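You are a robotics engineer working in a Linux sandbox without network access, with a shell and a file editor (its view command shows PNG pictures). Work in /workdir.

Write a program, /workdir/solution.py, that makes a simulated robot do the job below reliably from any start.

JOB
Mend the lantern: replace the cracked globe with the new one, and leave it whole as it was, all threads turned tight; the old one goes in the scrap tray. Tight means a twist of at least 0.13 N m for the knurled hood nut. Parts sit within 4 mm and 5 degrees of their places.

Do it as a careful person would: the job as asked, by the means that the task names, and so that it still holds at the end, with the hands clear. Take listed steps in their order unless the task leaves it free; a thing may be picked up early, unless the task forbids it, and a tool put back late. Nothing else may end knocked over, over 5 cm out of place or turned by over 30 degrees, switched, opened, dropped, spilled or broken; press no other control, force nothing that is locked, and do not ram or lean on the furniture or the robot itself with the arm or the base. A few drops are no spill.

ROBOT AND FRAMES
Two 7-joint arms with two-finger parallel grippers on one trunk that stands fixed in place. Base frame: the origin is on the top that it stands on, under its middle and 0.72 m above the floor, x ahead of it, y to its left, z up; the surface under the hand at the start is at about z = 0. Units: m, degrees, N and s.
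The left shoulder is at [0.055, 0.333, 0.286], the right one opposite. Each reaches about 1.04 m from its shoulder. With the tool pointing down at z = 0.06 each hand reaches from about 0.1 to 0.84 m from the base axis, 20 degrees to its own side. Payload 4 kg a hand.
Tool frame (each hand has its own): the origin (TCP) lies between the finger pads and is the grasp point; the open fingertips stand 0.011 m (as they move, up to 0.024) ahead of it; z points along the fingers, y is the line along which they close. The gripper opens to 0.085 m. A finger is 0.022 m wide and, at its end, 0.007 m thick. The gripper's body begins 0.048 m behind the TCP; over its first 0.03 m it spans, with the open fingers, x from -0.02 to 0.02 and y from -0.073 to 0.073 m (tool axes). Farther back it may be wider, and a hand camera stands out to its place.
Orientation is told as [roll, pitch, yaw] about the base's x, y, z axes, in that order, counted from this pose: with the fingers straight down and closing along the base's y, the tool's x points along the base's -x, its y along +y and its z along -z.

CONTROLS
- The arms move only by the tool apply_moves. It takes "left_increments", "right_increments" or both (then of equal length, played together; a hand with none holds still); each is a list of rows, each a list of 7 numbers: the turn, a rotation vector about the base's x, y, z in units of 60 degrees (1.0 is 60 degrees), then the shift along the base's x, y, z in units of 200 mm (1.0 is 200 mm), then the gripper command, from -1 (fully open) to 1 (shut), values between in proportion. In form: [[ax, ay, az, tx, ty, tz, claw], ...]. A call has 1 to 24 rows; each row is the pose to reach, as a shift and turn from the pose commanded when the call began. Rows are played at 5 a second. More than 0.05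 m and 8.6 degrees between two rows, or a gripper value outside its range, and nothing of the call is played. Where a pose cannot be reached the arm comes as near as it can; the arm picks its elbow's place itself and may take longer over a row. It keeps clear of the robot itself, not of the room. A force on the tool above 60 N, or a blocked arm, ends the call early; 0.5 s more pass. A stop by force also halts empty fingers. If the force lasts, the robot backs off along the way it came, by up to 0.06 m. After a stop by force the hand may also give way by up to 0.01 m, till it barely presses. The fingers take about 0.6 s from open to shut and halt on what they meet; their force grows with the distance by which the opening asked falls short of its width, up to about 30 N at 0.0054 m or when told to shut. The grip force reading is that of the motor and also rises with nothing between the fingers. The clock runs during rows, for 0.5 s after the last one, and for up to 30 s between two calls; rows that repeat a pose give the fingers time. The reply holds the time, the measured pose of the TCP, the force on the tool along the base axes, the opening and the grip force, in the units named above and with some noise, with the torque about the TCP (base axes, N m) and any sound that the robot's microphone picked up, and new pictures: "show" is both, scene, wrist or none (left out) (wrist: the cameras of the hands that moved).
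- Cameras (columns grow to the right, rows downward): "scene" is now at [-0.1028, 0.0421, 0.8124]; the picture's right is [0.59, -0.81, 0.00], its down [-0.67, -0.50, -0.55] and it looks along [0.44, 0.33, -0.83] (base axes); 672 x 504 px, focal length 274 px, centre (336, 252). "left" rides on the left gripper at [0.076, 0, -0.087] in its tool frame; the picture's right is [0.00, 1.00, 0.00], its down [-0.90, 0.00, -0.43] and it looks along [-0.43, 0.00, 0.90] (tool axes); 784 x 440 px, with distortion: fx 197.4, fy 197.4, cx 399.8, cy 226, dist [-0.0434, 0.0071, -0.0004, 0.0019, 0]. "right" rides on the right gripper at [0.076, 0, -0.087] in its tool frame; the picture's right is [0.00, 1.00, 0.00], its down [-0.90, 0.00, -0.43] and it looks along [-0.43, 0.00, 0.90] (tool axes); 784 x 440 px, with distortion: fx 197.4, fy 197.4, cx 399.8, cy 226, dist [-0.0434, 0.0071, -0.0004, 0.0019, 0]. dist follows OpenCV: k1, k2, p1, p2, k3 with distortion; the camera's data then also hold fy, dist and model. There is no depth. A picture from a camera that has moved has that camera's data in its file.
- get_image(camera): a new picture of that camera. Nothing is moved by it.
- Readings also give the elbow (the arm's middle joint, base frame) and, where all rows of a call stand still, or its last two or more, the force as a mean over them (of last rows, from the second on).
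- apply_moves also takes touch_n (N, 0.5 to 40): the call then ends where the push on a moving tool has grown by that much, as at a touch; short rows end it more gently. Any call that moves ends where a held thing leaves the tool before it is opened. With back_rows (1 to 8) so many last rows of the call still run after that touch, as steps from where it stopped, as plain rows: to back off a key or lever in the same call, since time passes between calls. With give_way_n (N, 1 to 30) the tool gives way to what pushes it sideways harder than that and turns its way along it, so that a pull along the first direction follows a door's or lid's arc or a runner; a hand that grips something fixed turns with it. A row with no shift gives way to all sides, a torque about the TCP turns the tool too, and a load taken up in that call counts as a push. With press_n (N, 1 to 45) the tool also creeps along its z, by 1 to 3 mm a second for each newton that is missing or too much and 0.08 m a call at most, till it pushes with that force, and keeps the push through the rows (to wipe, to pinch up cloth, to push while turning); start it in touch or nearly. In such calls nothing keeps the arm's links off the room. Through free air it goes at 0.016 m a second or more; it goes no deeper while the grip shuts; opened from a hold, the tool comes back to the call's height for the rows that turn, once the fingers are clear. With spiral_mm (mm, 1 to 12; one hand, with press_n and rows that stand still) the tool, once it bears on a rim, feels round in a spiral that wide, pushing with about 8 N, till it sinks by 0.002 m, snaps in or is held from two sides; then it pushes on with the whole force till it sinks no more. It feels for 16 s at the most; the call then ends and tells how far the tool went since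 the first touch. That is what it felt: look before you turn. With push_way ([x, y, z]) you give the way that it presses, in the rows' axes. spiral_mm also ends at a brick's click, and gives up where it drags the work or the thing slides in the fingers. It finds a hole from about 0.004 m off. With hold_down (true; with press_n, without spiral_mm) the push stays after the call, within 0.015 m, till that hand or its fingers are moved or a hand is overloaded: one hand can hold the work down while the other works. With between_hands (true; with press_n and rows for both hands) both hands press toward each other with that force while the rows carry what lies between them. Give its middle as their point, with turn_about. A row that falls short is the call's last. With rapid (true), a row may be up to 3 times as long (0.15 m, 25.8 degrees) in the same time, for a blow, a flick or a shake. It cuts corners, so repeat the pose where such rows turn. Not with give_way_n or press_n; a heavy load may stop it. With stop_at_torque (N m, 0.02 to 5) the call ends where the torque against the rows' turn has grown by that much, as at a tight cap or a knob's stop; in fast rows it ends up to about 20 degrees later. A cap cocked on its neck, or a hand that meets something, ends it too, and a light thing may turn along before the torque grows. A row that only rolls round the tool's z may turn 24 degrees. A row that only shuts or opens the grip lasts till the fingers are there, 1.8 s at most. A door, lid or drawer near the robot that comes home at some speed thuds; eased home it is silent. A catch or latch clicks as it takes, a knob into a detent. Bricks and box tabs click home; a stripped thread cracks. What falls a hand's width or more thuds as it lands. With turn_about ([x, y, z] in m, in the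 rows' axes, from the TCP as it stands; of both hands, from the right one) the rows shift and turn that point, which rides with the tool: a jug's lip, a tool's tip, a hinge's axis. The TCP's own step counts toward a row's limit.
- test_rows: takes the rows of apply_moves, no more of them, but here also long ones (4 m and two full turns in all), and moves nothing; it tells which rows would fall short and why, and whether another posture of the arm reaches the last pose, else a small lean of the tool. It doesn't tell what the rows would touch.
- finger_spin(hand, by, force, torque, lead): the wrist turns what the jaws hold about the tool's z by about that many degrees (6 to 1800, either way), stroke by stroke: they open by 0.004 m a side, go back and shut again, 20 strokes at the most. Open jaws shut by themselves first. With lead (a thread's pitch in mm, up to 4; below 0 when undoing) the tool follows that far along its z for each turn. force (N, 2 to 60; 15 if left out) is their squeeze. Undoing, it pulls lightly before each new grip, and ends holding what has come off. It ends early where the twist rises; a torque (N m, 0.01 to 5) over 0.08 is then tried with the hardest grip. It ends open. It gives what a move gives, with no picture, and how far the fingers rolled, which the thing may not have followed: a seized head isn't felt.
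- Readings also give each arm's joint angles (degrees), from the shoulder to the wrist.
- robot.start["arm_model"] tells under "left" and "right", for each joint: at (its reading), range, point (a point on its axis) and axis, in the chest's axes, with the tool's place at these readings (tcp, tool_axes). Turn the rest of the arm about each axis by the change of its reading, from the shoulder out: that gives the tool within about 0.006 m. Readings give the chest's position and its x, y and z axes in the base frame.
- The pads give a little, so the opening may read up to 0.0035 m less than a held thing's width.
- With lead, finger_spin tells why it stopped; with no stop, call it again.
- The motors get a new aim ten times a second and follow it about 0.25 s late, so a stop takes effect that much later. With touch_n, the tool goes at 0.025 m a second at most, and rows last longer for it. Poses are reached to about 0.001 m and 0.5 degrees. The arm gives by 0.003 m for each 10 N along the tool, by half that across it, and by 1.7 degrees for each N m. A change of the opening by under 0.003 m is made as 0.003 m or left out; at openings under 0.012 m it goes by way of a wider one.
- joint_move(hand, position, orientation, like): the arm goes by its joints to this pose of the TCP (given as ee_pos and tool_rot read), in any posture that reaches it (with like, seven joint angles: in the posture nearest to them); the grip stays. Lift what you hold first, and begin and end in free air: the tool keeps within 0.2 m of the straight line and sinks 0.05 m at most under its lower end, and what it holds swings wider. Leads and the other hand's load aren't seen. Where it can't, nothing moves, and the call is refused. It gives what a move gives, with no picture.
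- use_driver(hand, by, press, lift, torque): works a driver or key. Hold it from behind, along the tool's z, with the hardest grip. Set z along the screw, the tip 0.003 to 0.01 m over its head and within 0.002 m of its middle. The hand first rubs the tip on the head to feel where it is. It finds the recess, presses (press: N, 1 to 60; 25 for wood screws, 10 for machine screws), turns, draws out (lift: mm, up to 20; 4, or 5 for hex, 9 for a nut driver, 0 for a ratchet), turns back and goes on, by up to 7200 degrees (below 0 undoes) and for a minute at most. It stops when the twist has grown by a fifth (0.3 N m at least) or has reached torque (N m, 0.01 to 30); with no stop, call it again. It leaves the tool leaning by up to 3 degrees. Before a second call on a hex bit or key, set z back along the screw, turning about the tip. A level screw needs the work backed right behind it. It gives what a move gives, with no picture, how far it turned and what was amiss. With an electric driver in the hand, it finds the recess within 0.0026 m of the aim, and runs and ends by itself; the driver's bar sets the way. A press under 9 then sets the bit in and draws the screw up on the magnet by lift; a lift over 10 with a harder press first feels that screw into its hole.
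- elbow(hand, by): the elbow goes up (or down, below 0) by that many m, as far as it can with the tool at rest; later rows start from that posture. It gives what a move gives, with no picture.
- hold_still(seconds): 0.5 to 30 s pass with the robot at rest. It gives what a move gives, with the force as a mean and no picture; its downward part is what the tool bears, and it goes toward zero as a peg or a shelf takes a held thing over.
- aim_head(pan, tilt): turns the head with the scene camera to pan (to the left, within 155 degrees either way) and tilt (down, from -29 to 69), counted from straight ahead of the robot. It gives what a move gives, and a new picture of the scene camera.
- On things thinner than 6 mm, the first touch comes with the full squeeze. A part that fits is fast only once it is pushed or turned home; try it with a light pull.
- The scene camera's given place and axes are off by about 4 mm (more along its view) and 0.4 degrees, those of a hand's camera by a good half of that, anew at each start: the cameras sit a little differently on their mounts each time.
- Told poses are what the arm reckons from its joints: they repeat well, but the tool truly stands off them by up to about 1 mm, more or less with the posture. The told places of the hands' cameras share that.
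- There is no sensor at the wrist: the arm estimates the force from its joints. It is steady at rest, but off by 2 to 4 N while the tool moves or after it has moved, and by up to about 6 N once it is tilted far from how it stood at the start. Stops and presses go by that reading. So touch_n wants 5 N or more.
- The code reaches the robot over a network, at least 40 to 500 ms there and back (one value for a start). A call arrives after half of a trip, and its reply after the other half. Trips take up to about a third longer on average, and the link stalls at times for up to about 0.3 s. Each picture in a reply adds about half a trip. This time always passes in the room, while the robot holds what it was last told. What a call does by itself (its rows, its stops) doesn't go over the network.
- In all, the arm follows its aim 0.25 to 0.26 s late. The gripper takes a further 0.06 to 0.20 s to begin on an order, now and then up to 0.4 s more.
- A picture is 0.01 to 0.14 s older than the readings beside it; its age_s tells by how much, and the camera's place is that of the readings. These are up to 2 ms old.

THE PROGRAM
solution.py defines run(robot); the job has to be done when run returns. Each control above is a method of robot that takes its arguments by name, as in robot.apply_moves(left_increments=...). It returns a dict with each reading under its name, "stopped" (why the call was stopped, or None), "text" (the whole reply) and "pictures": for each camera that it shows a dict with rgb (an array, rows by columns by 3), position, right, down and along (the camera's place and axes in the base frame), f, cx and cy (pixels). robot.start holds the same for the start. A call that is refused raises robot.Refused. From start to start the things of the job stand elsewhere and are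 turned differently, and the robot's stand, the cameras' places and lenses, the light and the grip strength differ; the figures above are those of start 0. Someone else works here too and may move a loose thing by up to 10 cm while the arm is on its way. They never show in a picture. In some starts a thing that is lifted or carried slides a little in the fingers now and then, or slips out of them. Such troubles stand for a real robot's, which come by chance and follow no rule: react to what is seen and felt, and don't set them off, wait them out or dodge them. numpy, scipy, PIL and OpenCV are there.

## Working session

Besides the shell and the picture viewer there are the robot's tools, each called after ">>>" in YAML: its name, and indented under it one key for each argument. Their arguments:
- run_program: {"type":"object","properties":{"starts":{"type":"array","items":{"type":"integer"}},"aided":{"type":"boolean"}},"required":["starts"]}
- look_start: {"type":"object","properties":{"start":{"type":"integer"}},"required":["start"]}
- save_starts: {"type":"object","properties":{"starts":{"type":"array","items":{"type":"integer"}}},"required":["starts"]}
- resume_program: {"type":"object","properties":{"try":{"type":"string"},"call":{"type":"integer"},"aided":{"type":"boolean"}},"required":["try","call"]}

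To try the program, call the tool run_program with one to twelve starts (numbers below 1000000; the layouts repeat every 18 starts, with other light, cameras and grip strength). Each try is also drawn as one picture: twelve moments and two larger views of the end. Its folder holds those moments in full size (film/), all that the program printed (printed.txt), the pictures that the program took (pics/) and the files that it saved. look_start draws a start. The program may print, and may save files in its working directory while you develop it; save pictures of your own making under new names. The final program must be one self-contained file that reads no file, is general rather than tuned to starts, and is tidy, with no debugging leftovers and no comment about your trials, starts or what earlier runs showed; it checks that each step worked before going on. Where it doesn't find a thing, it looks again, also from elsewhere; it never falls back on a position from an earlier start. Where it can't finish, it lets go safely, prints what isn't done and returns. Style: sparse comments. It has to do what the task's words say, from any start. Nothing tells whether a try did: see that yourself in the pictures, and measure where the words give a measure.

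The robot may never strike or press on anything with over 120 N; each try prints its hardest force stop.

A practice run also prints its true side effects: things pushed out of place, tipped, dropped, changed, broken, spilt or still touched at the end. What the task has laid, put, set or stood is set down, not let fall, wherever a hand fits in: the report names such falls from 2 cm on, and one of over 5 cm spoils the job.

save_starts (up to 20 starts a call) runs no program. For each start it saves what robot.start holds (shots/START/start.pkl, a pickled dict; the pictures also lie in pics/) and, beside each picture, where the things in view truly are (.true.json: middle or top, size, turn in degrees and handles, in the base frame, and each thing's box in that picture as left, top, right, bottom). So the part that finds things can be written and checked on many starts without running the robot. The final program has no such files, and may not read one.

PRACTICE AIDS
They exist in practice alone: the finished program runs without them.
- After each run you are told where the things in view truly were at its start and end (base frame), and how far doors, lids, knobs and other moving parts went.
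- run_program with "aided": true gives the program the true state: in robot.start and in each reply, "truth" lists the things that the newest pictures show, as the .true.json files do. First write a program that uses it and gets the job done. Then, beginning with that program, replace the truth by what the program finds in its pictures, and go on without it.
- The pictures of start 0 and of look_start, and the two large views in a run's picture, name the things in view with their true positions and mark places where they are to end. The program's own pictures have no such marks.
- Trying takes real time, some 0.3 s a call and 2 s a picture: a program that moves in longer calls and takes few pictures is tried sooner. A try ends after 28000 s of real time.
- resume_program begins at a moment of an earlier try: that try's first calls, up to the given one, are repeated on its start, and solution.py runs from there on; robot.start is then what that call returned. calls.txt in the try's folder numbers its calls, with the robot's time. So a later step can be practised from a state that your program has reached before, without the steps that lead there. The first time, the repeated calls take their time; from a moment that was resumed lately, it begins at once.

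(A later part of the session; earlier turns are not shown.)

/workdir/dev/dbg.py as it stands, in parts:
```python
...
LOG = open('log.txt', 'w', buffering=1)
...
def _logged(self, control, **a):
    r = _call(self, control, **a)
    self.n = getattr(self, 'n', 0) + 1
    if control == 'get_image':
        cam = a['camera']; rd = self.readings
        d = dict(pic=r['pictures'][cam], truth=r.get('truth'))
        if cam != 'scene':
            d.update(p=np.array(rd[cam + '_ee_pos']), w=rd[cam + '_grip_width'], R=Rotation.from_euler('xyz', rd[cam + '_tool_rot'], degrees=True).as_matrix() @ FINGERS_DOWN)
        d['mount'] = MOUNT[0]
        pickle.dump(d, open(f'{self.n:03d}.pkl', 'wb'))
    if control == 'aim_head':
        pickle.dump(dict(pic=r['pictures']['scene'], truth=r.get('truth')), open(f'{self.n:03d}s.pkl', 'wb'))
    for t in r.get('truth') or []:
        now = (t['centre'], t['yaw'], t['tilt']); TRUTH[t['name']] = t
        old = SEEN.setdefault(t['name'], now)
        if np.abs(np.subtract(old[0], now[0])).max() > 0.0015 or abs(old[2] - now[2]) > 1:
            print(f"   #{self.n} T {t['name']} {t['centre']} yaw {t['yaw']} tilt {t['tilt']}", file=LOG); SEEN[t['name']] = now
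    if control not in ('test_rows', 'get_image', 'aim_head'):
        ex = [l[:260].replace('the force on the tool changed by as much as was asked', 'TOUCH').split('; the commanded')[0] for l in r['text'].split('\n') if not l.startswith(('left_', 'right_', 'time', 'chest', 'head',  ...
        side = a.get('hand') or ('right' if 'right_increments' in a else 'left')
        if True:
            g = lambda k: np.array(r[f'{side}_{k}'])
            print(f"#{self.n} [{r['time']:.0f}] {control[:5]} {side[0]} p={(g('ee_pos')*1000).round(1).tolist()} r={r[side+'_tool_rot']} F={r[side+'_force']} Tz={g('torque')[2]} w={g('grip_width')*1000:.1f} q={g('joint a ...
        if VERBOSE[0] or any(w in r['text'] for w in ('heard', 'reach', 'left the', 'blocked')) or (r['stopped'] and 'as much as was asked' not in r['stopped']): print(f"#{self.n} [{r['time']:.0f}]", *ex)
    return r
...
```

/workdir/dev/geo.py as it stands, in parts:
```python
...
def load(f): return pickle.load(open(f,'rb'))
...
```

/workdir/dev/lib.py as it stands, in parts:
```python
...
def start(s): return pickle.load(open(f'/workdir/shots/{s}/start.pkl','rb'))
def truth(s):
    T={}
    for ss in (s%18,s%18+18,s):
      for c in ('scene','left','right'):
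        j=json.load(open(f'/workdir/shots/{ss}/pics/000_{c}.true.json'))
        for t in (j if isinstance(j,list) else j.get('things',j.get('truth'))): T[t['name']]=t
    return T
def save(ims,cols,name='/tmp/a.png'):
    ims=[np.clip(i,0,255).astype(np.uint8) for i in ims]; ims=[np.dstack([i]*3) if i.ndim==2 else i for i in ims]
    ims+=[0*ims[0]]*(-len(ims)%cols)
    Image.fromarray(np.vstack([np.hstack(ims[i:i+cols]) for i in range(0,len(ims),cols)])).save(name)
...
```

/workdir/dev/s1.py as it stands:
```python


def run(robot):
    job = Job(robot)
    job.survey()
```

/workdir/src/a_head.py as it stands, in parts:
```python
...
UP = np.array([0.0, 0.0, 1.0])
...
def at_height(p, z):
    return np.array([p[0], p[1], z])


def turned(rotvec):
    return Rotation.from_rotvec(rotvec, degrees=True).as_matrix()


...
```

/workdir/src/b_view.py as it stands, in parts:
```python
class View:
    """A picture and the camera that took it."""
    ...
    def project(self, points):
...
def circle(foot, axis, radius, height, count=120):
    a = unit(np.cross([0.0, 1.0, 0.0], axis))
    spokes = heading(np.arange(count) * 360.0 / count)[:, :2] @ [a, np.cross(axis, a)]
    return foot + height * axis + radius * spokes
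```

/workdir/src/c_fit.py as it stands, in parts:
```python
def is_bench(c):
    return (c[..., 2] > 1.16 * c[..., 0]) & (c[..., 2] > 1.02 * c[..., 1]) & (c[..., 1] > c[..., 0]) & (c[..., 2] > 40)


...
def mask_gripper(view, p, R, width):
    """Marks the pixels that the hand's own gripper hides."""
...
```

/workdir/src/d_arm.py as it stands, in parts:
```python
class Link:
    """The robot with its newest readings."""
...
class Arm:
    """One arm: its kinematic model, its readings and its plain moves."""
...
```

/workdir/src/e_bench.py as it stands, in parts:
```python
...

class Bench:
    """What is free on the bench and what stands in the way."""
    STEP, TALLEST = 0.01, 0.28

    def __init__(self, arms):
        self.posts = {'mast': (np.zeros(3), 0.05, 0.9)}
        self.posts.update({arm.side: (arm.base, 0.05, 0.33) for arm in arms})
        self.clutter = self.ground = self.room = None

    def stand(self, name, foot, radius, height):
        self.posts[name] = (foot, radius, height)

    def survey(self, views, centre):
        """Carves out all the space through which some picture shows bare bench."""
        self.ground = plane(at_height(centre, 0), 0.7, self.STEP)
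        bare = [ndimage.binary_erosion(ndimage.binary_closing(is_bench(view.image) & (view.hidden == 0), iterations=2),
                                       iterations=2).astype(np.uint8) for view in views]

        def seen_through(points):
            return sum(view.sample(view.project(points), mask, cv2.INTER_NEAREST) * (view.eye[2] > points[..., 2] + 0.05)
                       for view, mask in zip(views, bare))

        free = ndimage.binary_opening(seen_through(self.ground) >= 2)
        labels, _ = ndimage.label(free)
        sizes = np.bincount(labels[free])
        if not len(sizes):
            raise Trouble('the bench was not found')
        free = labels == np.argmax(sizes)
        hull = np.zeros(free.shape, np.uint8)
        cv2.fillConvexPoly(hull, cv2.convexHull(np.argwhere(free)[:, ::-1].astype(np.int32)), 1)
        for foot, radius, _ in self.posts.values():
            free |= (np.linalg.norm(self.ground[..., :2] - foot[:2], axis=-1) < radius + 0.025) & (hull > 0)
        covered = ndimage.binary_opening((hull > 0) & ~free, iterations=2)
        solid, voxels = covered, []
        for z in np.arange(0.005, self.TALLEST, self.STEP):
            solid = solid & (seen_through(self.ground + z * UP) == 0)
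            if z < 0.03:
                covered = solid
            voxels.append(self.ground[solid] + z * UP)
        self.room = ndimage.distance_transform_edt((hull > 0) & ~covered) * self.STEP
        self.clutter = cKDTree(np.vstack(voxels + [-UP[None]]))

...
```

>>> run_program:
  starts: [0,1,4,5,7,8]
  aided: true

```text
start 0: the program crashed; ended at 2 s after 1 calls; force stops 0; side effects: none; picture: runs/018_start0/film.png
truly, at the start (base frame, m): globe middle [0.153, 0.187, 0.039], turned 76.0 degrees; globe guard middle [0.255, 0.283, 0.132], turned -135.0 degrees; lantern hood middle [0.255, 0.283, 0.195], turned -135.0 degrees; knurled hood nut middle [0.255, 0.283, 0.221], turned -135.0 degrees; cracked globe middle [0.255, 0.283, 0.129], turned -135.0 degrees; scrap top [0.453, 0.509, 0.004], turned -135.0 degrees; lantern leaflet middle [0.37, 0.014, 0.133], turned -133.0 degrees
truly, at the end (base frame, m): globe middle [0.153, 0.187, 0.039], turned 76.0 degrees; globe guard middle [0.255, 0.283, 0.132], turned -135.0 degrees; lantern hood middle [0.255, 0.283, 0.195], turned -135.0 degrees; knurled hood nut middle [0.255, 0.283, 0.221], turned -135.0 degrees; cracked globe middle [0.255, 0.283, 0.129], turned -135.0 degrees; scrap top [0.453, 0.509, 0.004], turned -135.0 degrees; lantern leaflet middle [0.37, 0.014, 0.133], turned -133.0 degrees; storm lantern middle [0.256, 0.285, 0.11], turned -135.0 degrees
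Traceback (most recent call last):
  File "solution.py", line 1207, in run
    job.survey()
    ~~~~~~~~~~^^
  File "solution.py", line 1187, in g
    r = f(self, *a, **k)
  File "solution.py", line 806, in survey
    near, far_views = self.find_lantern()
                      ~~~~~~~~~~~~~~~~~^^
  File "solution.py", line 783, in find_lantern
    views += self.head_views(pans)
             ~~~~~~~~~~~~~~~^^^^^^
  File "solution.py", line 758, in head_views
    return [View(self.link.call('aim_head', pan=float(pan), tilt=62.0)['pictures']['scene']) for pan in pans]
                 ~~~~~~~~~~~~~~^^^^^^^^^^^^^^^^^^^^^^^^^^^^^^^^^^^^^^^
  File "solution.py", line 1159, in _logged
    now = (t['centre'], t['yaw'], t['tilt']); TRUTH[t['name']] = t
           ~^^^^^^^^^^
KeyError: 'centre'

start 1: the program crashed; ended at 1 s after 1 calls; force stops 0; side effects: none; picture: runs/018_start1/film.png
truly, at the start (base frame, m): globe middle [0.493, 0.244, 0.039], turned 142.0 degrees; globe guard middle [0.311, 0.142, 0.132], turned 45.0 degrees; lantern hood middle [0.311, 0.142, 0.195], turned 45.0 degrees; knurled hood nut middle [0.311, 0.142, 0.221], turned 45.0 degrees; cracked globe middle [0.311, 0.142, 0.129], turned 45.0 degrees; scrap top [0.113, -0.085, 0.004], turned 45.0 degrees; lantern leaflet middle [0.355, 0.539, 0.133], turned 58.0 degrees; storm lantern middle [0.309, 0.14, 0.11], turned 45.0 degrees
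truly, at the end (base frame, m): globe middle [0.493, 0.244, 0.039], turned 142.0 degrees; globe guard middle [0.311, 0.142, 0.132], turned 45.0 degrees; lantern hood middle [0.311, 0.142, 0.195], turned 45.0 degrees; knurled hood nut middle [0.311, 0.142, 0.221], turned 45.0 degrees; cracked globe middle [0.311, 0.142, 0.129], turned 45.0 degrees; scrap top [0.113, -0.085, 0.004], turned 45.0 degrees; lantern leaflet middle [0.355, 0.539, 0.133], turned 58.0 degrees; storm lantern middle [0.309, 0.14, 0.11], turned 45.0 degrees
Traceback (most recent call last):
  File "solution.py", line 1207, in run
    job.survey()
    ~~~~~~~~~~^^
  File "solution.py", line 1187, in g
    r = f(self, *a, **k)
  File "solution.py", line 806, in survey
    near, far_views = self.find_lantern()
                      ~~~~~~~~~~~~~~~~~^^
  File "solution.py", line 783, in find_lantern
    views += self.head_views(pans)
             ~~~~~~~~~~~~~~~^^^^^^
  File "solution.py", line 758, in head_views
    return [View(self.link.call('aim_head', pan=float(pan), tilt=62.0)['pictures']['scene']) for pan in pans]
                 ~~~~~~~~~~~~~~^^^^^^^^^^^^^^^^^^^^^^^^^^^^^^^^^^^^^^^
  File "solution.py", line 1159, in _logged
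    now = (t['centre'], t['yaw'], t['tilt']); TRUTH[t['name']] = t
           ~^^^^^^^^^^
KeyError: 'centre'

start 4: the program crashed; ended at 2 s after 1 calls; force stops 0; side effects: none; picture: runs/018_start4/film.png
truly, at the start (base frame, m): globe middle [0.581, 0.36, 0.039], turned 144.0 degrees; globe guard middle [0.382, 0.212, 0.132], turned 45.0 degrees; lantern hood middle [0.382, 0.212, 0.195], turned 45.0 degrees; knurled hood nut middle [0.382, 0.212, 0.221], turned 45.0 degrees; cracked globe middle [0.382, 0.212, 0.129], turned 45.0 degrees; scrap top [0.184, -0.014, 0.004], turned 45.0 degrees; storm lantern middle [0.38, 0.21, 0.11], turned 45.0 degrees; lantern leaflet middle [0.407, 0.552, 0.133], turned 39.0 degrees; scrap tray middle [0.184, -0.014, 0.015], turned 45.0 degrees
truly, at the end (base frame, m): globe middle [0.581, 0.36, 0.039], turned 144.0 degrees; globe guard middle [0.382, 0.212, 0.132], turned 45.0 degrees; lantern hood middle [0.382, 0.212, 0.195], turned 45.0 degrees; knurled hood nut middle [0.382, 0.212, 0.221], turned 45.0 degrees; cracked globe middle [0.382, 0.212, 0.129], turned 45.0 degrees; scrap top [0.184, -0.014, 0.004], turned 45.0 degrees; storm lantern middle [0.38, 0.21, 0.11], turned 45.0 degrees; lantern leaflet middle [0.407, 0.552, 0.133], turned 39.0 degrees; scrap tray middle [0.184, -0.014, 0.015], turned 45.0 degrees
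Traceback (most recent call last):
  File "solution.py", line 1207, in run
    job.survey()
    ~~~~~~~~~~^^
  File "solution.py", line 1187, in g
    r = f(self, *a, **k)
  File "solution.py", line 806, in survey
    near, far_views = self.find_lantern()
                      ~~~~~~~~~~~~~~~~~^^
  File "solution.py", line 783, in find_lantern
    views += self.head_views(pans)
             ~~~~~~~~~~~~~~~^^^^^^
  File "solution.py", line 758, in head_views
    return [View(self.link.call('aim_head', pan=float(pan), tilt=62.0)['pictures']['scene']) for pan in pans]
                 ~~~~~~~~~~~~~~^^^^^^^^^^^^^^^^^^^^^^^^^^^^^^^^^^^^^^^
  File "solution.py", line 1159, in _logged
    now = (t['centre'], t['yaw'], t['tilt']); TRUTH[t['name']] = t
           ~^^^^^^^^^^
KeyError: 'centre'

start 5: the program crashed; ended at 2 s after 1 calls; force stops 0; side effects: none; picture: runs/018_start5/film.png
truly, at the start (base frame, m): globe middle [0.181, 0.296, 0.039], turned -3.0 degrees; globe guard middle [0.12, 0.12, 0.132], turned 90.0 degrees; lantern hood middle [0.12, 0.12, 0.195], turned 90.0 degrees; knurled hood nut middle [0.12, 0.12, 0.221], turned 90.0 degrees; cracked globe middle [0.12, 0.12, 0.129], turned 90.0 degrees; scrap top [0.14, -0.18, 0.004], turned 90.0 degrees
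truly, at the end (base frame, m): globe middle [0.181, 0.296, 0.039], turned -3.0 degrees; globe guard middle [0.12, 0.12, 0.132], turned 90.0 degrees; lantern hood middle [0.12, 0.12, 0.195], turned 90.0 degrees; knurled hood nut middle [0.12, 0.12, 0.221], turned 90.0 degrees; cracked globe middle [0.12, 0.12, 0.129], turned 90.0 degrees; scrap top [0.14, -0.18, 0.004], turned 90.0 degrees
Traceback (most recent call last):
  File "solution.py", line 1207, in run
    job.survey()
    ~~~~~~~~~~^^
  File "solution.py", line 1187, in g
    r = f(self, *a, **k)
  File "solution.py", line 806, in survey
    near, far_views = self.find_lantern()
                      ~~~~~~~~~~~~~~~~~^^
  File "solution.py", line 783, in find_lantern
    views += self.head_views(pans)
             ~~~~~~~~~~~~~~~^^^^^^
  File "solution.py", line 758, in head_views
    return [View(self.link.call('aim_head', pan=float(pan), tilt=62.0)['pictures']['scene']) for pan in pans]
                 ~~~~~~~~~~~~~~^^^^^^^^^^^^^^^^^^^^^^^^^^^^^^^^^^^^^^^
  File "solution.py", line 1159, in _logged
    now = (t['centre'], t['yaw'], t['tilt']); TRUTH[t['name']] = t
           ~^^^^^^^^^^
KeyError: 'centre'

start 7: the program crashed; ended at 2 s after 1 calls; force stops 0; side effects: none; picture: runs/018_start7/film.png
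truly, at the start (base frame, m): globe middle [0.105, 0.122, 0.039], turned 74.0 degrees; globe guard middle [0.255, 0.354, 0.132], turned -135.0 degrees; lantern hood middle [0.255, 0.354, 0.195], turned -135.0 degrees; knurled hood nut middle [0.255, 0.354, 0.221], turned -135.0 degrees; cracked globe middle [0.255, 0.354, 0.129], turned -135.0 degrees; scrap top [0.453, 0.58, 0.004], turned -135.0 degrees; lantern leaflet middle [0.407, 0.115, 0.133], turned -138.0 degrees; storm lantern middle [0.256, 0.355, 0.11], turned -135.0 degrees
truly, at the end (base frame, m): globe middle [0.105, 0.122, 0.039], turned 74.0 degrees; globe guard middle [0.255, 0.354, 0.132], turned -135.0 degrees; lantern hood middle [0.255, 0.354, 0.195], turned -135.0 degrees; knurled hood nut middle [0.255, 0.354, 0.221], turned -135.0 degrees; cracked globe middle [0.255, 0.354, 0.129], turned -135.0 degrees; scrap top [0.453, 0.58, 0.004], turned -135.0 degrees; lantern leaflet middle [0.407, 0.115, 0.133], turned -138.0 degrees; storm lantern middle [0.256, 0.355, 0.11], turned -135.0 degrees
Traceback (most recent call last):
  File "solution.py", line 1207, in run
    job.survey()
    ~~~~~~~~~~^^
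  File "solution.py", line 1187, in g
    r = f(self, *a, **k)
  File "solution.py", line 806, in survey
    near, far_views = self.find_lantern()
                      ~~~~~~~~~~~~~~~~~^^
  File "solution.py", line 783, in find_lantern
    views += self.head_views(pans)
             ~~~~~~~~~~~~~~~^^^^^^
  File "solution.py", line 758, in head_views
    return [View(self.link.call('aim_head', pan=float(pan), tilt=62.0)['pictures']['scene']) for pan in pans]
                 ~~~~~~~~~~~~~~^^^^^^^^^^^^^^^^^^^^^^^^^^^^^^^^^^^^^^^
  File "solution.py", line 1159, in _logged
    now = (t['centre'], t['yaw'], t['tilt']); TRUTH[t['name']] = t
           ~^^^^^^^^^^
KeyError: 'centre'

start 8: the program crashed; ended at 2 s after 1 calls; force stops 0; side effects: none; picture: runs/018_start8/film.png
truly, at the start (base frame, m): globe middle [0.194, 0.154, 0.039], turned 111.0 degrees; globe guard middle [0.212, -0.042, 0.132], turned 135.0 degrees; lantern hood middle [0.212, -0.042, 0.195], turned 135.0 degrees; knurled hood nut middle [0.212, -0.042, 0.221], turned 135.0 degrees; cracked globe middle [0.212, -0.042, 0.129], turned 135.0 degrees; scrap top [0.438, -0.241, 0.004], turned 135.0 degrees; storm lantern middle [0.214, -0.044, 0.11], turned 135.0 degrees; scrap tray middle [0.438, -0.241, 0.015], turned 135.0 degrees
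truly, at the end (base frame, m): globe middle [0.194, 0.154, 0.039], turned 111.0 degrees; globe guard middle [0.212, -0.042, 0.132], turned 135.0 degrees; lantern hood middle [0.212, -0.042, 0.195], turned 135.0 degrees; knurled hood nut middle [0.212, -0.042, 0.221], turned 135.0 degrees; cracked globe middle [0.212, -0.042, 0.129], turned 135.0 degrees; scrap top [0.438, -0.241, 0.004], turned 135.0 degrees; storm lantern middle [0.214, -0.044, 0.11], turned 135.0 degrees; scrap tray middle [0.438, -0.241, 0.015], turned 135.0 degrees
Traceback (most recent call last):
  File "solution.py", line 1207, in run
    job.survey()
    ~~~~~~~~~~^^
  File "solution.py", line 1187, in g
    r = f(self, *a, **k)
  File "solution.py", line 806, in survey
    near, far_views = self.find_lantern()
                      ~~~~~~~~~~~~~~~~~^^
  File "solution.py", line 783, in find_lantern
    views += self.head_views(pans)
             ~~~~~~~~~~~~~~~^^^^^^
  File "solution.py", line 758, in head_views
    return [View(self.link.call('aim_head', pan=float(pan), tilt=62.0)['pictures']['scene']) for pan in pans]
                 ~~~~~~~~~~~~~~^^^^^^^^^^^^^^^^^^^^^^^^^^^^^^^^^^^^^^^
  File "solution.py", line 1159, in _logged
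    now = (t['centre'], t['yaw'], t['tilt']); TRUTH[t['name']] = t
           ~^^^^^^^^^^
KeyError: 'centre'
```

```bash
cd /workdir && python - <<'E'
p='dev/dbg.py'; s=open(p).read()
s=s.replace("""    for t in r.get('truth') or []:
        now =""","""    for t in r.get('truth') or []:
        if 'centre' not in t or 'tilt' not in t: continue
        now =""")
open(p,'w').write(s)
E
cat > dev/zz.py <<'E'


_run = run
def run(robot):
    import traceback
    try:
        _run(robot)
    except Exception as e:
        traceback.print_exc(file=LOG)
        print('CRASH', repr(e), [(f.name, f.lineno) for f in traceback.extract_tb(e.__traceback__) if f.name not in ('g', 'run')][-5:])
E
cat > mk.sh <<'E'
#!/bin/bash
# mk.sh [extra files]: builds solution.py from src/ plus extras
cd /workdir; if [ $# -gt 0 ]; then cat src/*.py "$@" dev/zz.py > solution.py; else cat src/*.py > solution.py; fi; python -m py_compile solution.py && wc -l solution.py
E
./mk.sh dev/dbg.py dev/s1.py
```

```text
1218 solution.py
```

>>> run_program:
  starts: [0,1,5,8]
  aided: true

```text
start 0: the program ran to its end; ended at 65 s after 29 calls; force stops 0; side effects: none; picture: runs/019_start0/film.png
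truly, at the start (base frame, m): globe middle [0.153, 0.187, 0.039], turned 76.0 degrees; globe guard middle [0.255, 0.283, 0.132], turned -135.0 degrees; lantern hood middle [0.255, 0.283, 0.195], turned -135.0 degrees; knurled hood nut middle [0.255, 0.283, 0.221], turned -135.0 degrees; cracked globe middle [0.255, 0.283, 0.129], turned -135.0 degrees; scrap top [0.453, 0.509, 0.004], turned -135.0 degrees; lantern leaflet middle [0.37, 0.014, 0.133], turned -133.0 degrees
truly, at the end (base frame, m): globe middle [0.153, 0.187, 0.039], turned 76.0 degrees; globe guard middle [0.255, 0.283, 0.132], turned -135.0 degrees; lantern hood middle [0.255, 0.283, 0.195], turned -135.0 degrees; knurled hood nut middle [0.255, 0.283, 0.221], turned -135.0 degrees; cracked globe middle [0.255, 0.283, 0.129], turned -135.0 degrees; scrap top [0.453, 0.509, 0.004], turned -135.0 degrees; storm lantern middle [0.256, 0.285, 0.11], turned -135.0 degrees; lantern leaflet middle [0.37, 0.014, 0.133], turned -133.0 degrees
#29 [64] survey() -> None C [254.7,282.3,0.0] tray [451.2,508.8,4.0] globe [153.9,185.5,0.0]

start 1: the program ran to its end; ended at 60 s after 29 calls; force stops 0; side effects: none; picture: runs/019_start1/film.png
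truly, at the start (base frame, m): globe middle [0.493, 0.244, 0.039], turned 142.0 degrees; globe guard middle [0.311, 0.142, 0.132], turned 45.0 degrees; lantern hood middle [0.311, 0.142, 0.195], turned 45.0 degrees; knurled hood nut middle [0.311, 0.142, 0.221], turned 45.0 degrees; cracked globe middle [0.311, 0.142, 0.129], turned 45.0 degrees; scrap top [0.113, -0.085, 0.004], turned 45.0 degrees; lantern leaflet middle [0.355, 0.539, 0.133], turned 58.0 degrees; storm lantern middle [0.309, 0.14, 0.11], turned 45.0 degrees
truly, at the end (base frame, m): globe middle [0.493, 0.244, 0.039], turned 142.0 degrees; globe guard middle [0.311, 0.142, 0.132], turned 45.0 degrees; lantern hood middle [0.311, 0.142, 0.195], turned 45.0 degrees; knurled hood nut middle [0.311, 0.142, 0.221], turned 45.0 degrees; cracked globe middle [0.311, 0.142, 0.129], turned 45.0 degrees; scrap top [0.113, -0.085, 0.004], turned 45.0 degrees; storm lantern middle [0.309, 0.14, 0.11], turned 45.0 degrees
#29 [60] survey() -> None C [311.0,141.1,0.0] tray [113.7,-83.2,4.0] globe [492.5,244.4,0.0]

start 5: the program ran to its end; ended at 48 s after 24 calls; force stops 0; side effects: none; picture: runs/019_start5/film.png
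truly, at the start (base frame, m): globe middle [0.181, 0.296, 0.039], turned -3.0 degrees; globe guard middle [0.12, 0.12, 0.132], turned 90.0 degrees; lantern hood middle [0.12, 0.12, 0.195], turned 90.0 degrees; knurled hood nut middle [0.12, 0.12, 0.221], turned 90.0 degrees; cracked globe middle [0.12, 0.12, 0.129], turned 90.0 degrees; scrap top [0.14, -0.18, 0.004], turned 90.0 degrees
truly, at the end (base frame, m): globe middle [0.181, 0.296, 0.039], turned -3.0 degrees; globe guard middle [0.12, 0.12, 0.132], turned 90.0 degrees; lantern hood middle [0.12, 0.12, 0.195], turned 90.0 degrees; knurled hood nut middle [0.12, 0.12, 0.221], turned 90.0 degrees; cracked globe middle [0.12, 0.12, 0.129], turned 90.0 degrees; scrap top [0.14, -0.18, 0.004], turned 90.0 degrees; storm lantern middle [0.12, 0.117, 0.11], turned 90.0 degrees
#24 [48] survey() -> None C [119.9,120.4,0.0] tray [140.9,-176.6,4.0] globe [179.3,297.1,0.0]

start 8: the program ran to its end; ended at 63 s after 27 calls; force stops 0; side effects: none; picture: runs/019_start8/film.png
truly, at the start (base frame, m): globe middle [0.194, 0.154, 0.039], turned 111.0 degrees; globe guard middle [0.212, -0.042, 0.132], turned 135.0 degrees; lantern hood middle [0.212, -0.042, 0.195], turned 135.0 degrees; knurled hood nut middle [0.212, -0.042, 0.221], turned 135.0 degrees; cracked globe middle [0.212, -0.042, 0.129], turned 135.0 degrees; scrap top [0.438, -0.241, 0.004], turned 135.0 degrees; storm lantern middle [0.214, -0.044, 0.11], turned 135.0 degrees; scrap tray middle [0.438, -0.241, 0.015], turned 135.0 degrees
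truly, at the end (base frame, m): globe middle [0.194, 0.154, 0.039], turned 111.0 degrees; globe guard middle [0.212, -0.042, 0.132], turned 135.0 degrees; lantern hood middle [0.212, -0.042, 0.195], turned 135.0 degrees; knurled hood nut middle [0.212, -0.042, 0.221], turned 135.0 degrees; cracked globe middle [0.212, -0.042, 0.129], turned 135.0 degrees; scrap top [0.438, -0.241, 0.004], turned 135.0 degrees; storm lantern middle [0.214, -0.044, 0.11], turned 135.0 degrees
#27 [63] survey() -> None C [211.9,-42.3,0.0] tray [440.6,-236.6,4.0] globe [193.4,153.4,0.0]
```

```bash
cd /workdir && cat > dev/vm.py <<'E'
exec(open('/workdir/dev/lib.py').read())
ims=[]
for run in sys.argv[1:]:
    g,room,vox=pickle.load(open(f'/workdir/runs/{run}/map.pk','rb'))
    im=np.zeros(room.shape+(3,)); im[...,2]=np.where(room>0,100+np.clip(room,0,.15)*1000,0)
    H=np.zeros(room.shape)
    ij=np.round((vox[:-1,:2]-g[0,0,:2])/.01).astype(int)
    np.maximum.at(H,(ij[:,1],ij[:,0]),vox[:-1,2])
    im[...,0]=np.where(H>0,80+H*600,0)
    im=cv2.resize(im,None,fx=3.5,fy=3.5,interpolation=cv2.INTER_NEAREST)
    def px(p): return tuple((((np.array(p[:2])-g[0,0,:2])/.01+.5)*3.5).astype(int))
    s=int(run.split('start')[1]); T=truth(s)
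    for p,r in (((0,0),.05),((.06,.33),.05),((.06,-.33),.05),(T['lantern hood']['centre'],.064),(T['globe']['centre'],.04)): cv2.circle(im,px(p),int(r*350),(255,255,255),1)
    if 'lantern leaflet' in T:
        lf=T['lantern leaflet']; P=np.array([[-.21,-.097,0],[.21,-.097,0],[.21,.097,0],[-.21,.097,0]])@turned(lf['yaw']*UP).T+lf['centre']
        cv2.polylines(im,[np.array([px(p) for p in P])],True,(0,255,0),1)
    ims.append(im[::-1])
save(ims,min(4,len(ims)))
E
python dev/vm.py 019_start0 019_start1 019_start5 019_start8; cut -c1-170 runs/019_start5/log.txt
```

```text
#2 [9] joint r p=[305.8,-502.4,480.1] r=[-0.3,-0.1,144.8] F=[0.8,0.0,1.0] Tz=-0.01 w=85.2 q=[-26,-1,9,75,0,105,0]
#3 [18] joint l p=[125.1,125.3,419.4] r=[0.2,0.0,107.4] F=[1.2,-0.7,0.2] Tz=0.03 w=85.2 q=[67,-13,-3,97,-1,96,2]
#4 [18] apply l p=[125.1,125.3,419.4] r=[0.2,0.0,107.4] F=[1.1,-0.6,0.2] Tz=0.01 w=85.2 q=[67,-13,-3,97,-1,96,2]
#6 [22] apply l p=[117.8,121.4,330.5] r=[-0.4,20.0,15.6] F=[0.6,-1.0,-0.5] Tz=0.04 w=85.2 q=[80,-11,26,114,-14,82,112]
#8 [24] apply l p=[118.5,121.5,269.8] r=[0.4,0.1,15.6] F=[-1.2,1.2,-0.5] Tz=0.18 w=85.2 q=[84,-10,8,123,1,68,88]
#10 [27] apply l p=[118.6,121.3,270.2] r=[0.1,-0.1,105.8] F=[0.0,0.2,-0.8] Tz=0.03 w=85.2 q=[71,-10,-2,122,0,68,1]
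#12 [31] apply l p=[117.5,121.5,270.5] r=[-0.1,0.1,-164.8] F=[-0.5,0.9,-0.4] Tz=0.03 w=85.2 q=[59,-10,-12,122,-2,68,-86]
#13 [31] calibrate([118.1,121.4,0.0]) -> ([119.9,120.4,177.0],(<<run_path>.View object at 0x7,<<run_path>.View object at 0x7,<<run_path>.View object at 0x7)) mount [-3.44
#16 [37] apply l p=[117.5,121.6,420.1] r=[-0.1,0.1,-164.7] F=[0.6,-2.1,-0.6] Tz=-0.1 w=85.2 q=[60,-13,-10,97,-2,96,-85]
#17 [40] apply l p=[142.2,40.7,420.4] r=[0.0,9.9,105.6] F=[1.4,0.5,0.2] Tz=-0.02 w=85.2 q=[71,-9,-2,95,0,84,1]
#19 [42] apply l p=[180.8,-92.9,419.8] r=[0.0,25.0,106.3] F=[1.4,1.1,-0.9] Tz=-0.13 w=85.2 q=[70,-1,-4,92,0,64,0]
#21 [44] apply l p=[347.7,51.6,420.1] r=[0.0,15.3,75.7] F=[1.0,0.4,0.6] Tz=-0.13 w=85.2 q=[43,7,12,80,-16,88,73]
#23 [48] apply l p=[141.6,41.2,419.6] r=[-0.2,9.6,-4.0] F=[0.0,-0.5,-0.1] Tz=-0.04 w=85.2 q=[57,1,-8,86,-8,98,118]
#24 [48] survey() -> None C [119.9,120.4,0.0] tray [140.9,-176.6,4.0] globe [179.3,297.1,0.0]
```

View /tmp/a.png

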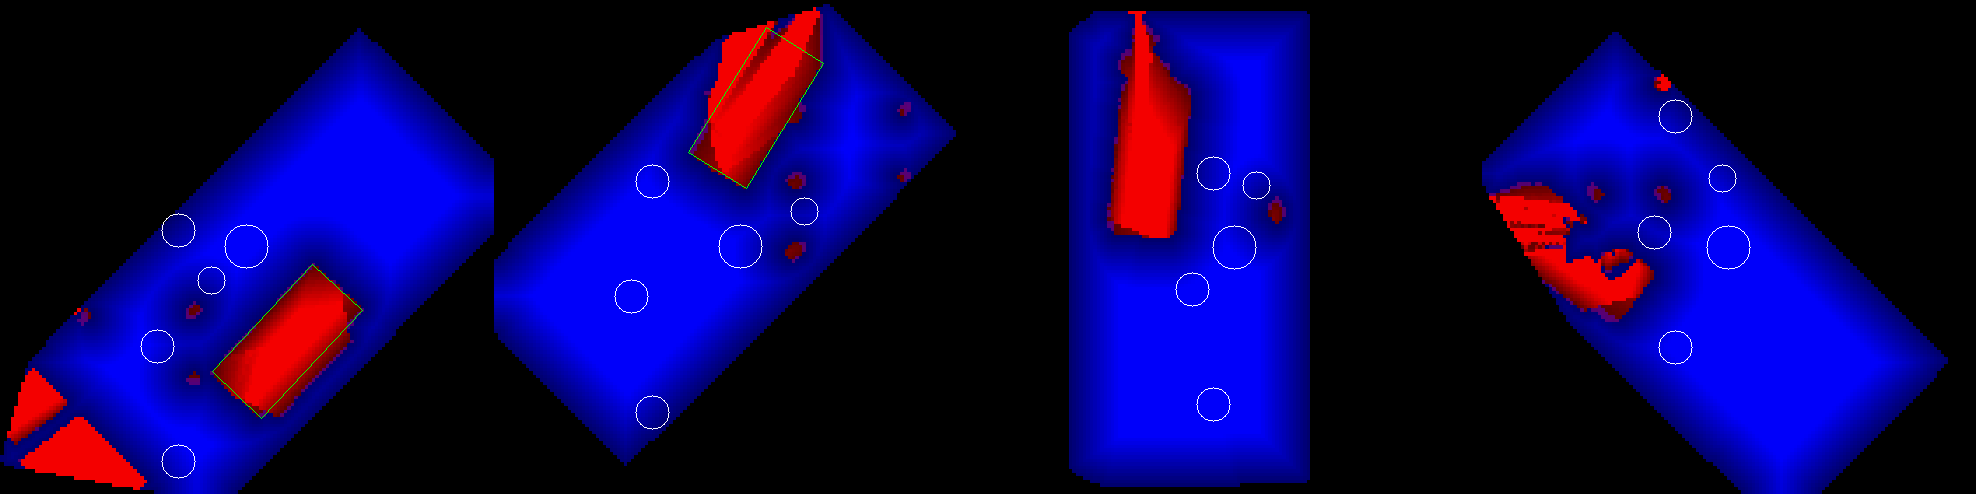

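```bash
cd /workdir && python - <<'E'
exec(open('dev/lib.py').read())
ims=[]
for f in sorted(glob.glob('runs/019_start8/*s.pkl')):
    v=View(pickle.load(open(f,'rb'))['pic']); print(f,v.eye)
    im=v.picture['rgb'].copy(); ims.append(im)
    im=im.copy(); im[is_bench(v.image)]=(0,255,0); ims.append(im)
save(ims[::2]+ims[1::2],3)
E
```

```text
runs/019_start8/001s.pkl [-0.1   0.    0.81]
runs/019_start8/014s.pkl [-0.13 -0.06  0.81]
runs/019_start8/015s.pkl [-0.11  0.04  0.81]
```

View /tmp/a.png

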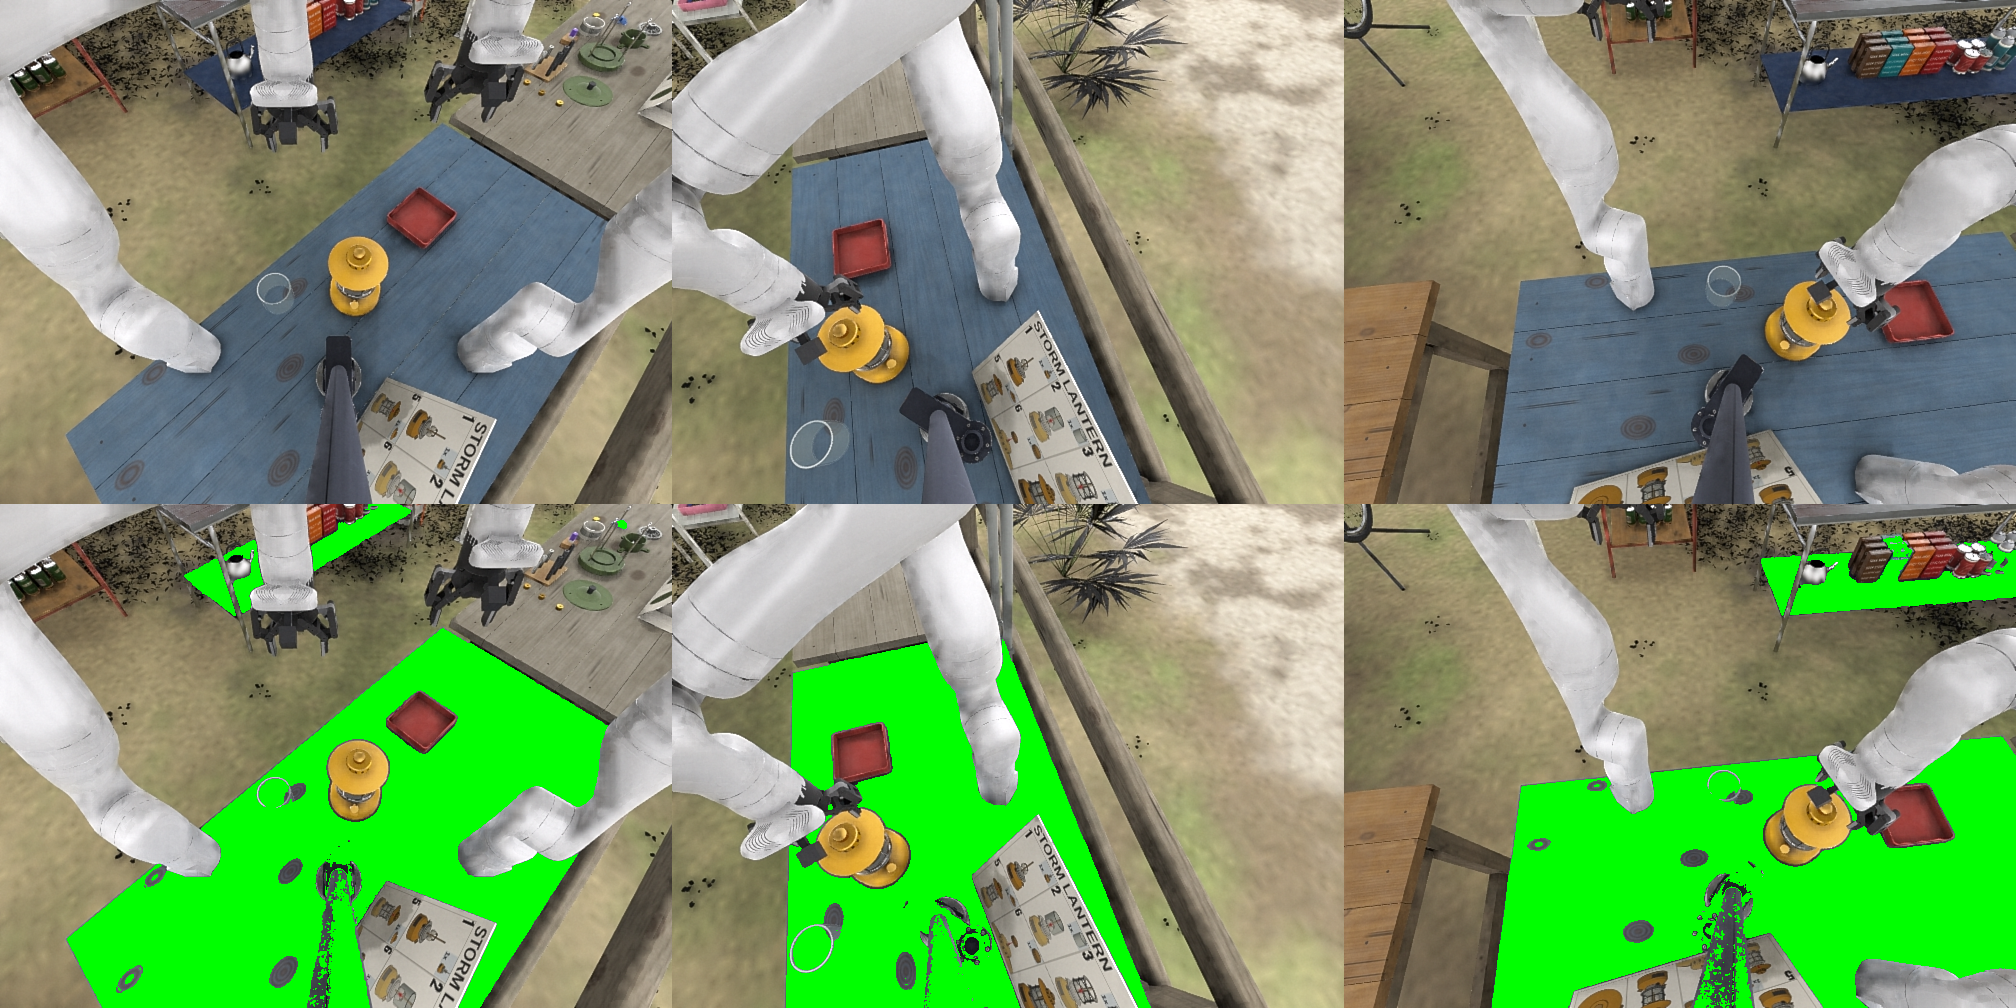

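```bash
cd /workdir && python - <<'E'
exec(open('dev/lib.py').read())
ims=[]
for f in sorted(glob.glob('runs/019_start[85]/0??.pkl')):
    d=pickle.load(open(f,'rb')); v=View(d['pic'],d['mount'])
    u=v.project([[-.1,0,.1],[-.1,0,.3]]); 
    print(f,v.eye,u.round().tolist())
E
```

```text
runs/019_start5/005.pkl [0.15 0.05 0.51] [[529.0, 147.0], [640.0, 161.0]]
runs/019_start5/007.pkl [0.08 0.11 0.44] [[366.0, 85.0], [313.0, -106.0]]
runs/019_start5/009.pkl [0.05 0.1  0.36] [[332.0, -76.0], [-319815.0, -320063.0]]
runs/019_start5/011.pkl [0.14 0.05 0.36] [[593.0, 151.0], [2225.0, 165.0]]
runs/019_start5/013.pkl [0.19 0.14 0.36] [[432.0, 320.0], [459.0, 485.0]]
runs/019_start5/018.pkl [ 0.16 -0.02  0.52] [[510.0, 213.0], [596.0, 247.0]]
runs/019_start5/020.pkl [ 0.19 -0.12  0.53] [[507.0, 314.0], [592.0, 384.0]]
runs/019_start5/022.pkl [0.34 0.   0.53] [[599.0, 141.0], [791.0, 93.0]]
runs/019_start5/024.pkl [0.08 0.04 0.52] [[371.0, 71.0], [340.0, -37.0]]
runs/019_start8/005.pkl [0.26 0.03 0.51] [[272.0, 226.0], [193.0, 286.0]]
runs/019_start8/007.pkl [ 0.25 -0.07  0.44] [[456.0, 384.0], [519.0, 580.0]]
runs/019_start8/009.pkl [ 0.28 -0.08  0.36] [[453.0, 338.0], [495.0, 499.0]]
runs/019_start8/011.pkl [0.25 0.02 0.36] [[219.0, 260.0], [-42.0, 438.0]]
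runs/019_start8/013.pkl [ 0.15 -0.01  0.36] [[251.0, -215.0], [-319815.0, -320063.0]]
runs/019_start8/018.pkl [0.24 0.02 0.52] [[275.0, 248.0], [190.0, 302.0]]
runs/019_start8/020.pkl [ 0.42 -0.05  0.53] [[164.0, 158.0], [-87.0, 121.0]]
runs/019_start8/022.pkl [0.29 0.11 0.53] [[272.0, 345.0], [174.0, 440.0]]
runs/019_start8/024.pkl [ 0.25 -0.09  0.52] [[482.0, 296.0], [533.0, 374.0]]
runs/019_start8/027.pkl [ 0.15 -0.03  0.52] [[400.0, 22.0], [402.0, -180.0]]
```

```bash
cd /workdir && python - <<'E'
exec(open('dev/lib.py').read())
ims=[]
for f in ('5/020','5/022','8/011','8/022'):
    d=pickle.load(open('runs/019_start'+f+'.pkl','rb')); v=View(d['pic'],d['mount'])
    im=v.picture['rgb'].copy()
    for x,col in ((0,(255,0,0)),(-.1,(0,255,0)),(-.165,(255,255,0))):
        for u in v.project([[x,0,z] for z in np.arange(0,.36,.05)]): cv2.circle(im,tuple(u.round().astype(int)),2,col,-1)
    ims.append(im)
save(ims,2)
E
```

```text
(no output)
```

View /tmp/a.png

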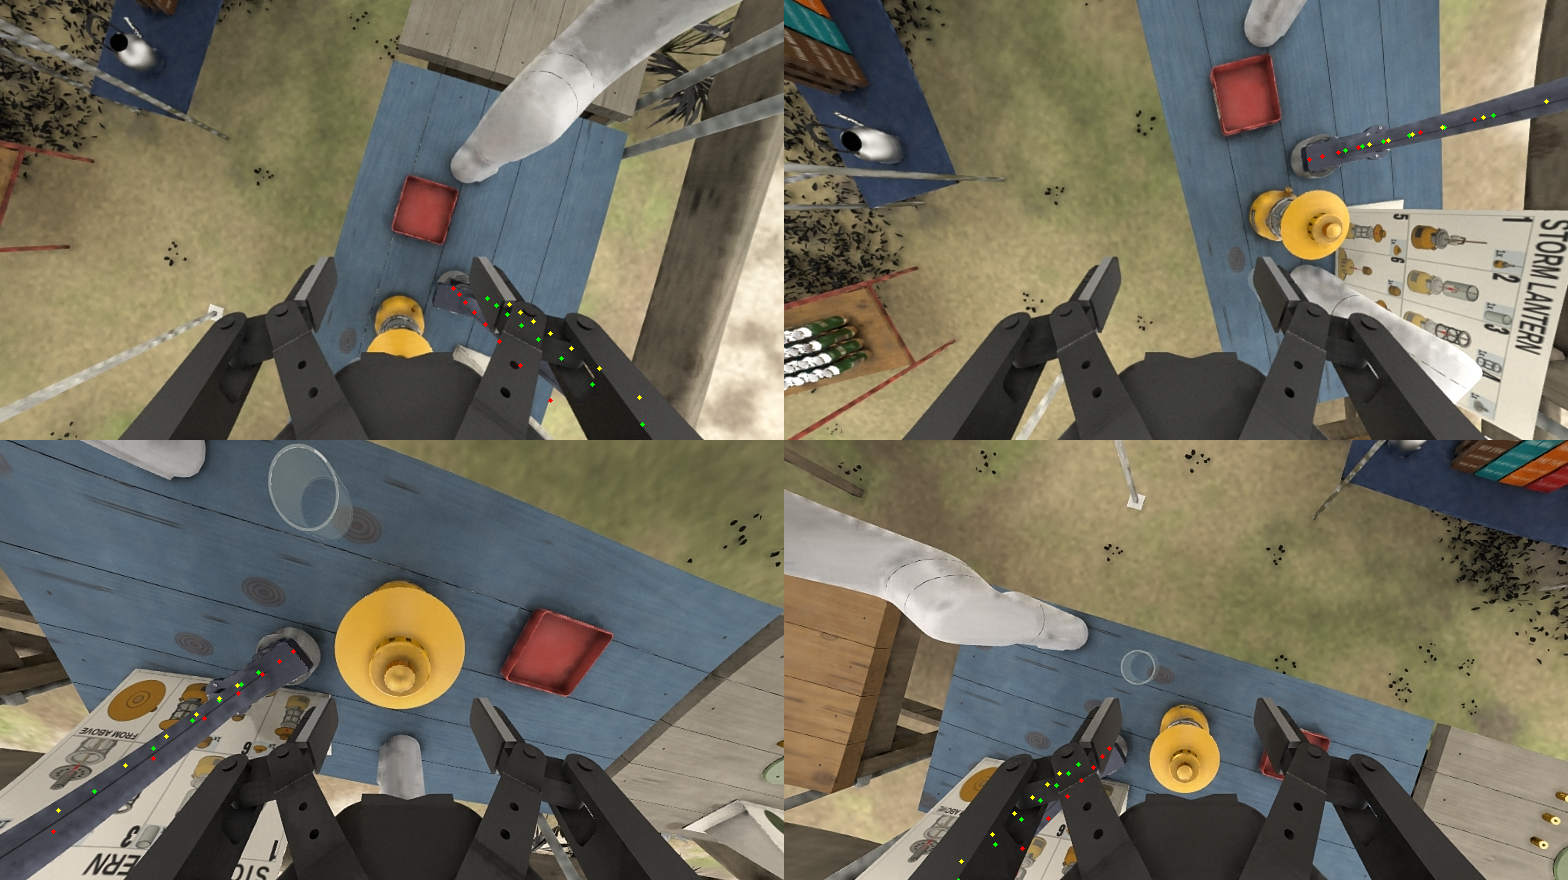

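```bash
cd /workdir && python - <<'E'
exec(open('dev/lib.py').read())
A=[];B=[]
for s in range(36):
    st=start(s); v=View(st['pictures']['scene'])
    m=v.image[470:500,330:350].reshape(-1,3); 
    b=v.image[is_bench(v.image)]
    h=lambda c:(c[:,1]-c[:,0])/(c[:,2]-c[:,0]+1e-3)
    m=m[m[:,2]>1.1*m[:,0]]
    A.append(np.percentile(h(b),[20,50])); 
    if len(m)>50 and s%18 in (1,4,5,8,9,10,2,6,12,13,15,16): B.append((s,np.median(m,0).round().tolist(),round(float(np.median(h(m))),2)))
print(np.array(A).min(0),np.array(A).max(0)); print(B)
E
```

```text
[0.38 0.49] [0.63 0.65]
[(1, [50.0, 51.0, 57.0], 0.13), (2, [68.0, 71.0, 82.0], 0.22), (4, [68.0, 73.0, 82.0], 0.32), (5, [60.0, 63.0, 71.0], 0.25), (6, [68.0, 68.0, 76.0], 0.01), (8, [67.0, 70.0, 80.0], 0.21), (9, [71.0, 75.0, 89.0], 0.26), (10, [61.0, 63.0, 71.0], 0.2), (12, [64.0, 66.0, 75.0], 0.19), (13, [87.0, 91.0, 104.0], 0.28), (15, [66.0, 69.0, 77.0], 0.24), (16, [64.0, 66.0, 74.0], 0.17), (19, [72.0, 75.0, 84.0], 0.2), (20, [65.0, 66.0, 74.0], 0.07), (22, [84.0, 104.0, 115.0], 0.64), (23, [58.0, 61.0, 70.0], 0.28), (24, [62.0, 66.0, 77.0], 0.27), (26, [61.0, 64.0, 72.0], 0.24), (27, [62.0, 65.0, 73.0], 0.27), (28, [87.0, 91.0, 104.0], 0.24), (30, [70.0, 73.0, 84.0], 0.28), (31, [58.0, 62.0, 73.0], 0.28), (33, [70.0, 75.0, 86.0], 0.35), (34, [60.0, 63.0, 71.0], 0.27)]
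```

```bash
cd /workdir && python - <<'E'
p='src/e_bench.py'; s=open(p).read()
s=s.replace('''class Bench:
    """What is free''','''def bare_bench(view):
    """The pixels that show the bench's blue paint and not the robot's bluish mast."""
    blue = is_bench(view.image) & (view.hidden == 0)
    green = ndimage.uniform_filter(view.image[..., 1], 3) / (ndimage.uniform_filter(view.image[..., 0], 3) + 1)
    if blue.any():
        blue &= green > 0.91 * np.median(green[blue])
    return ndimage.binary_erosion(ndimage.binary_closing(blue, iterations=2), iterations=2).astype(np.uint8)


def large_patches(mask, least):
    labels, _ = ndimage.label(mask)
    return mask & (np.bincount(labels.ravel())[labels] >= least)


class Bench:
    """What is free''')
s=s.replace('''        bare = [ndimage.binary_erosion(ndimage.binary_closing(is_bench(view.image) & (view.hidden == 0), iterations=2),
                                       iterations=2).astype(np.uint8) for view in views]
''','''        bare = [bare_bench(view) for view in views]
''')
s=s.replace("covered = ndimage.binary_opening((hull > 0) & ~free, iterations=2)","covered = large_patches(ndimage.binary_opening((hull > 0) & ~free, iterations=2), 60)")
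s=s.replace("self.posts = {'mast': (np.zeros(3), 0.05, 0.9)}","self.posts = {'mast foot': (np.zeros(3), 0.05, 0.3), 'mast': (np.array([-0.09, 0, 0]), 0.07, 0.9)}")
open(p,'w').write(s)
E
cat > dev/t5.py <<'E'
exec(open('/workdir/dev/lib.py').read())
for run in sys.argv[1:]:
    s=int(run.split('start')[1]); T=truth(s); st=start(s); c=at_height(T['lantern hood']['centre'],0)
    class RB: start=st
    link=Link(RB); arms=[Arm(link,k) for k in ('left','right')]; B=Bench(arms)
    vs=[View(p) for p in st['pictures'].values()]
    for f in sorted(glob.glob(f'/workdir/runs/{run}/0[0-2]*.pkl')):
        d=pickle.load(open(f,'rb')); v=View(d['pic'],d.get('mount',np.zeros(6)))
        if 'p' in d: mask_gripper(v,d['p'],d['R'],d['w'])
        vs.append(v)
    B.stand('tank',c,.07,.09); B.stand('tray',c+turned(T['lantern hood']['yaw']*UP)@[-.3,-.02,0],.1,.03)
    B.survey(vs,c); pickle.dump((B.ground,B.room,B.clutter.data),open(f'/workdir/runs/{run}/map.pk','wb'))
E
python dev/t5.py 019_start0 019_start1 019_start5 019_start8; python dev/vm.py 019_start0 019_start1 019_start5 019_start8; ./mk.sh dev/dbg.py
```

```text
1226 solution.py
```

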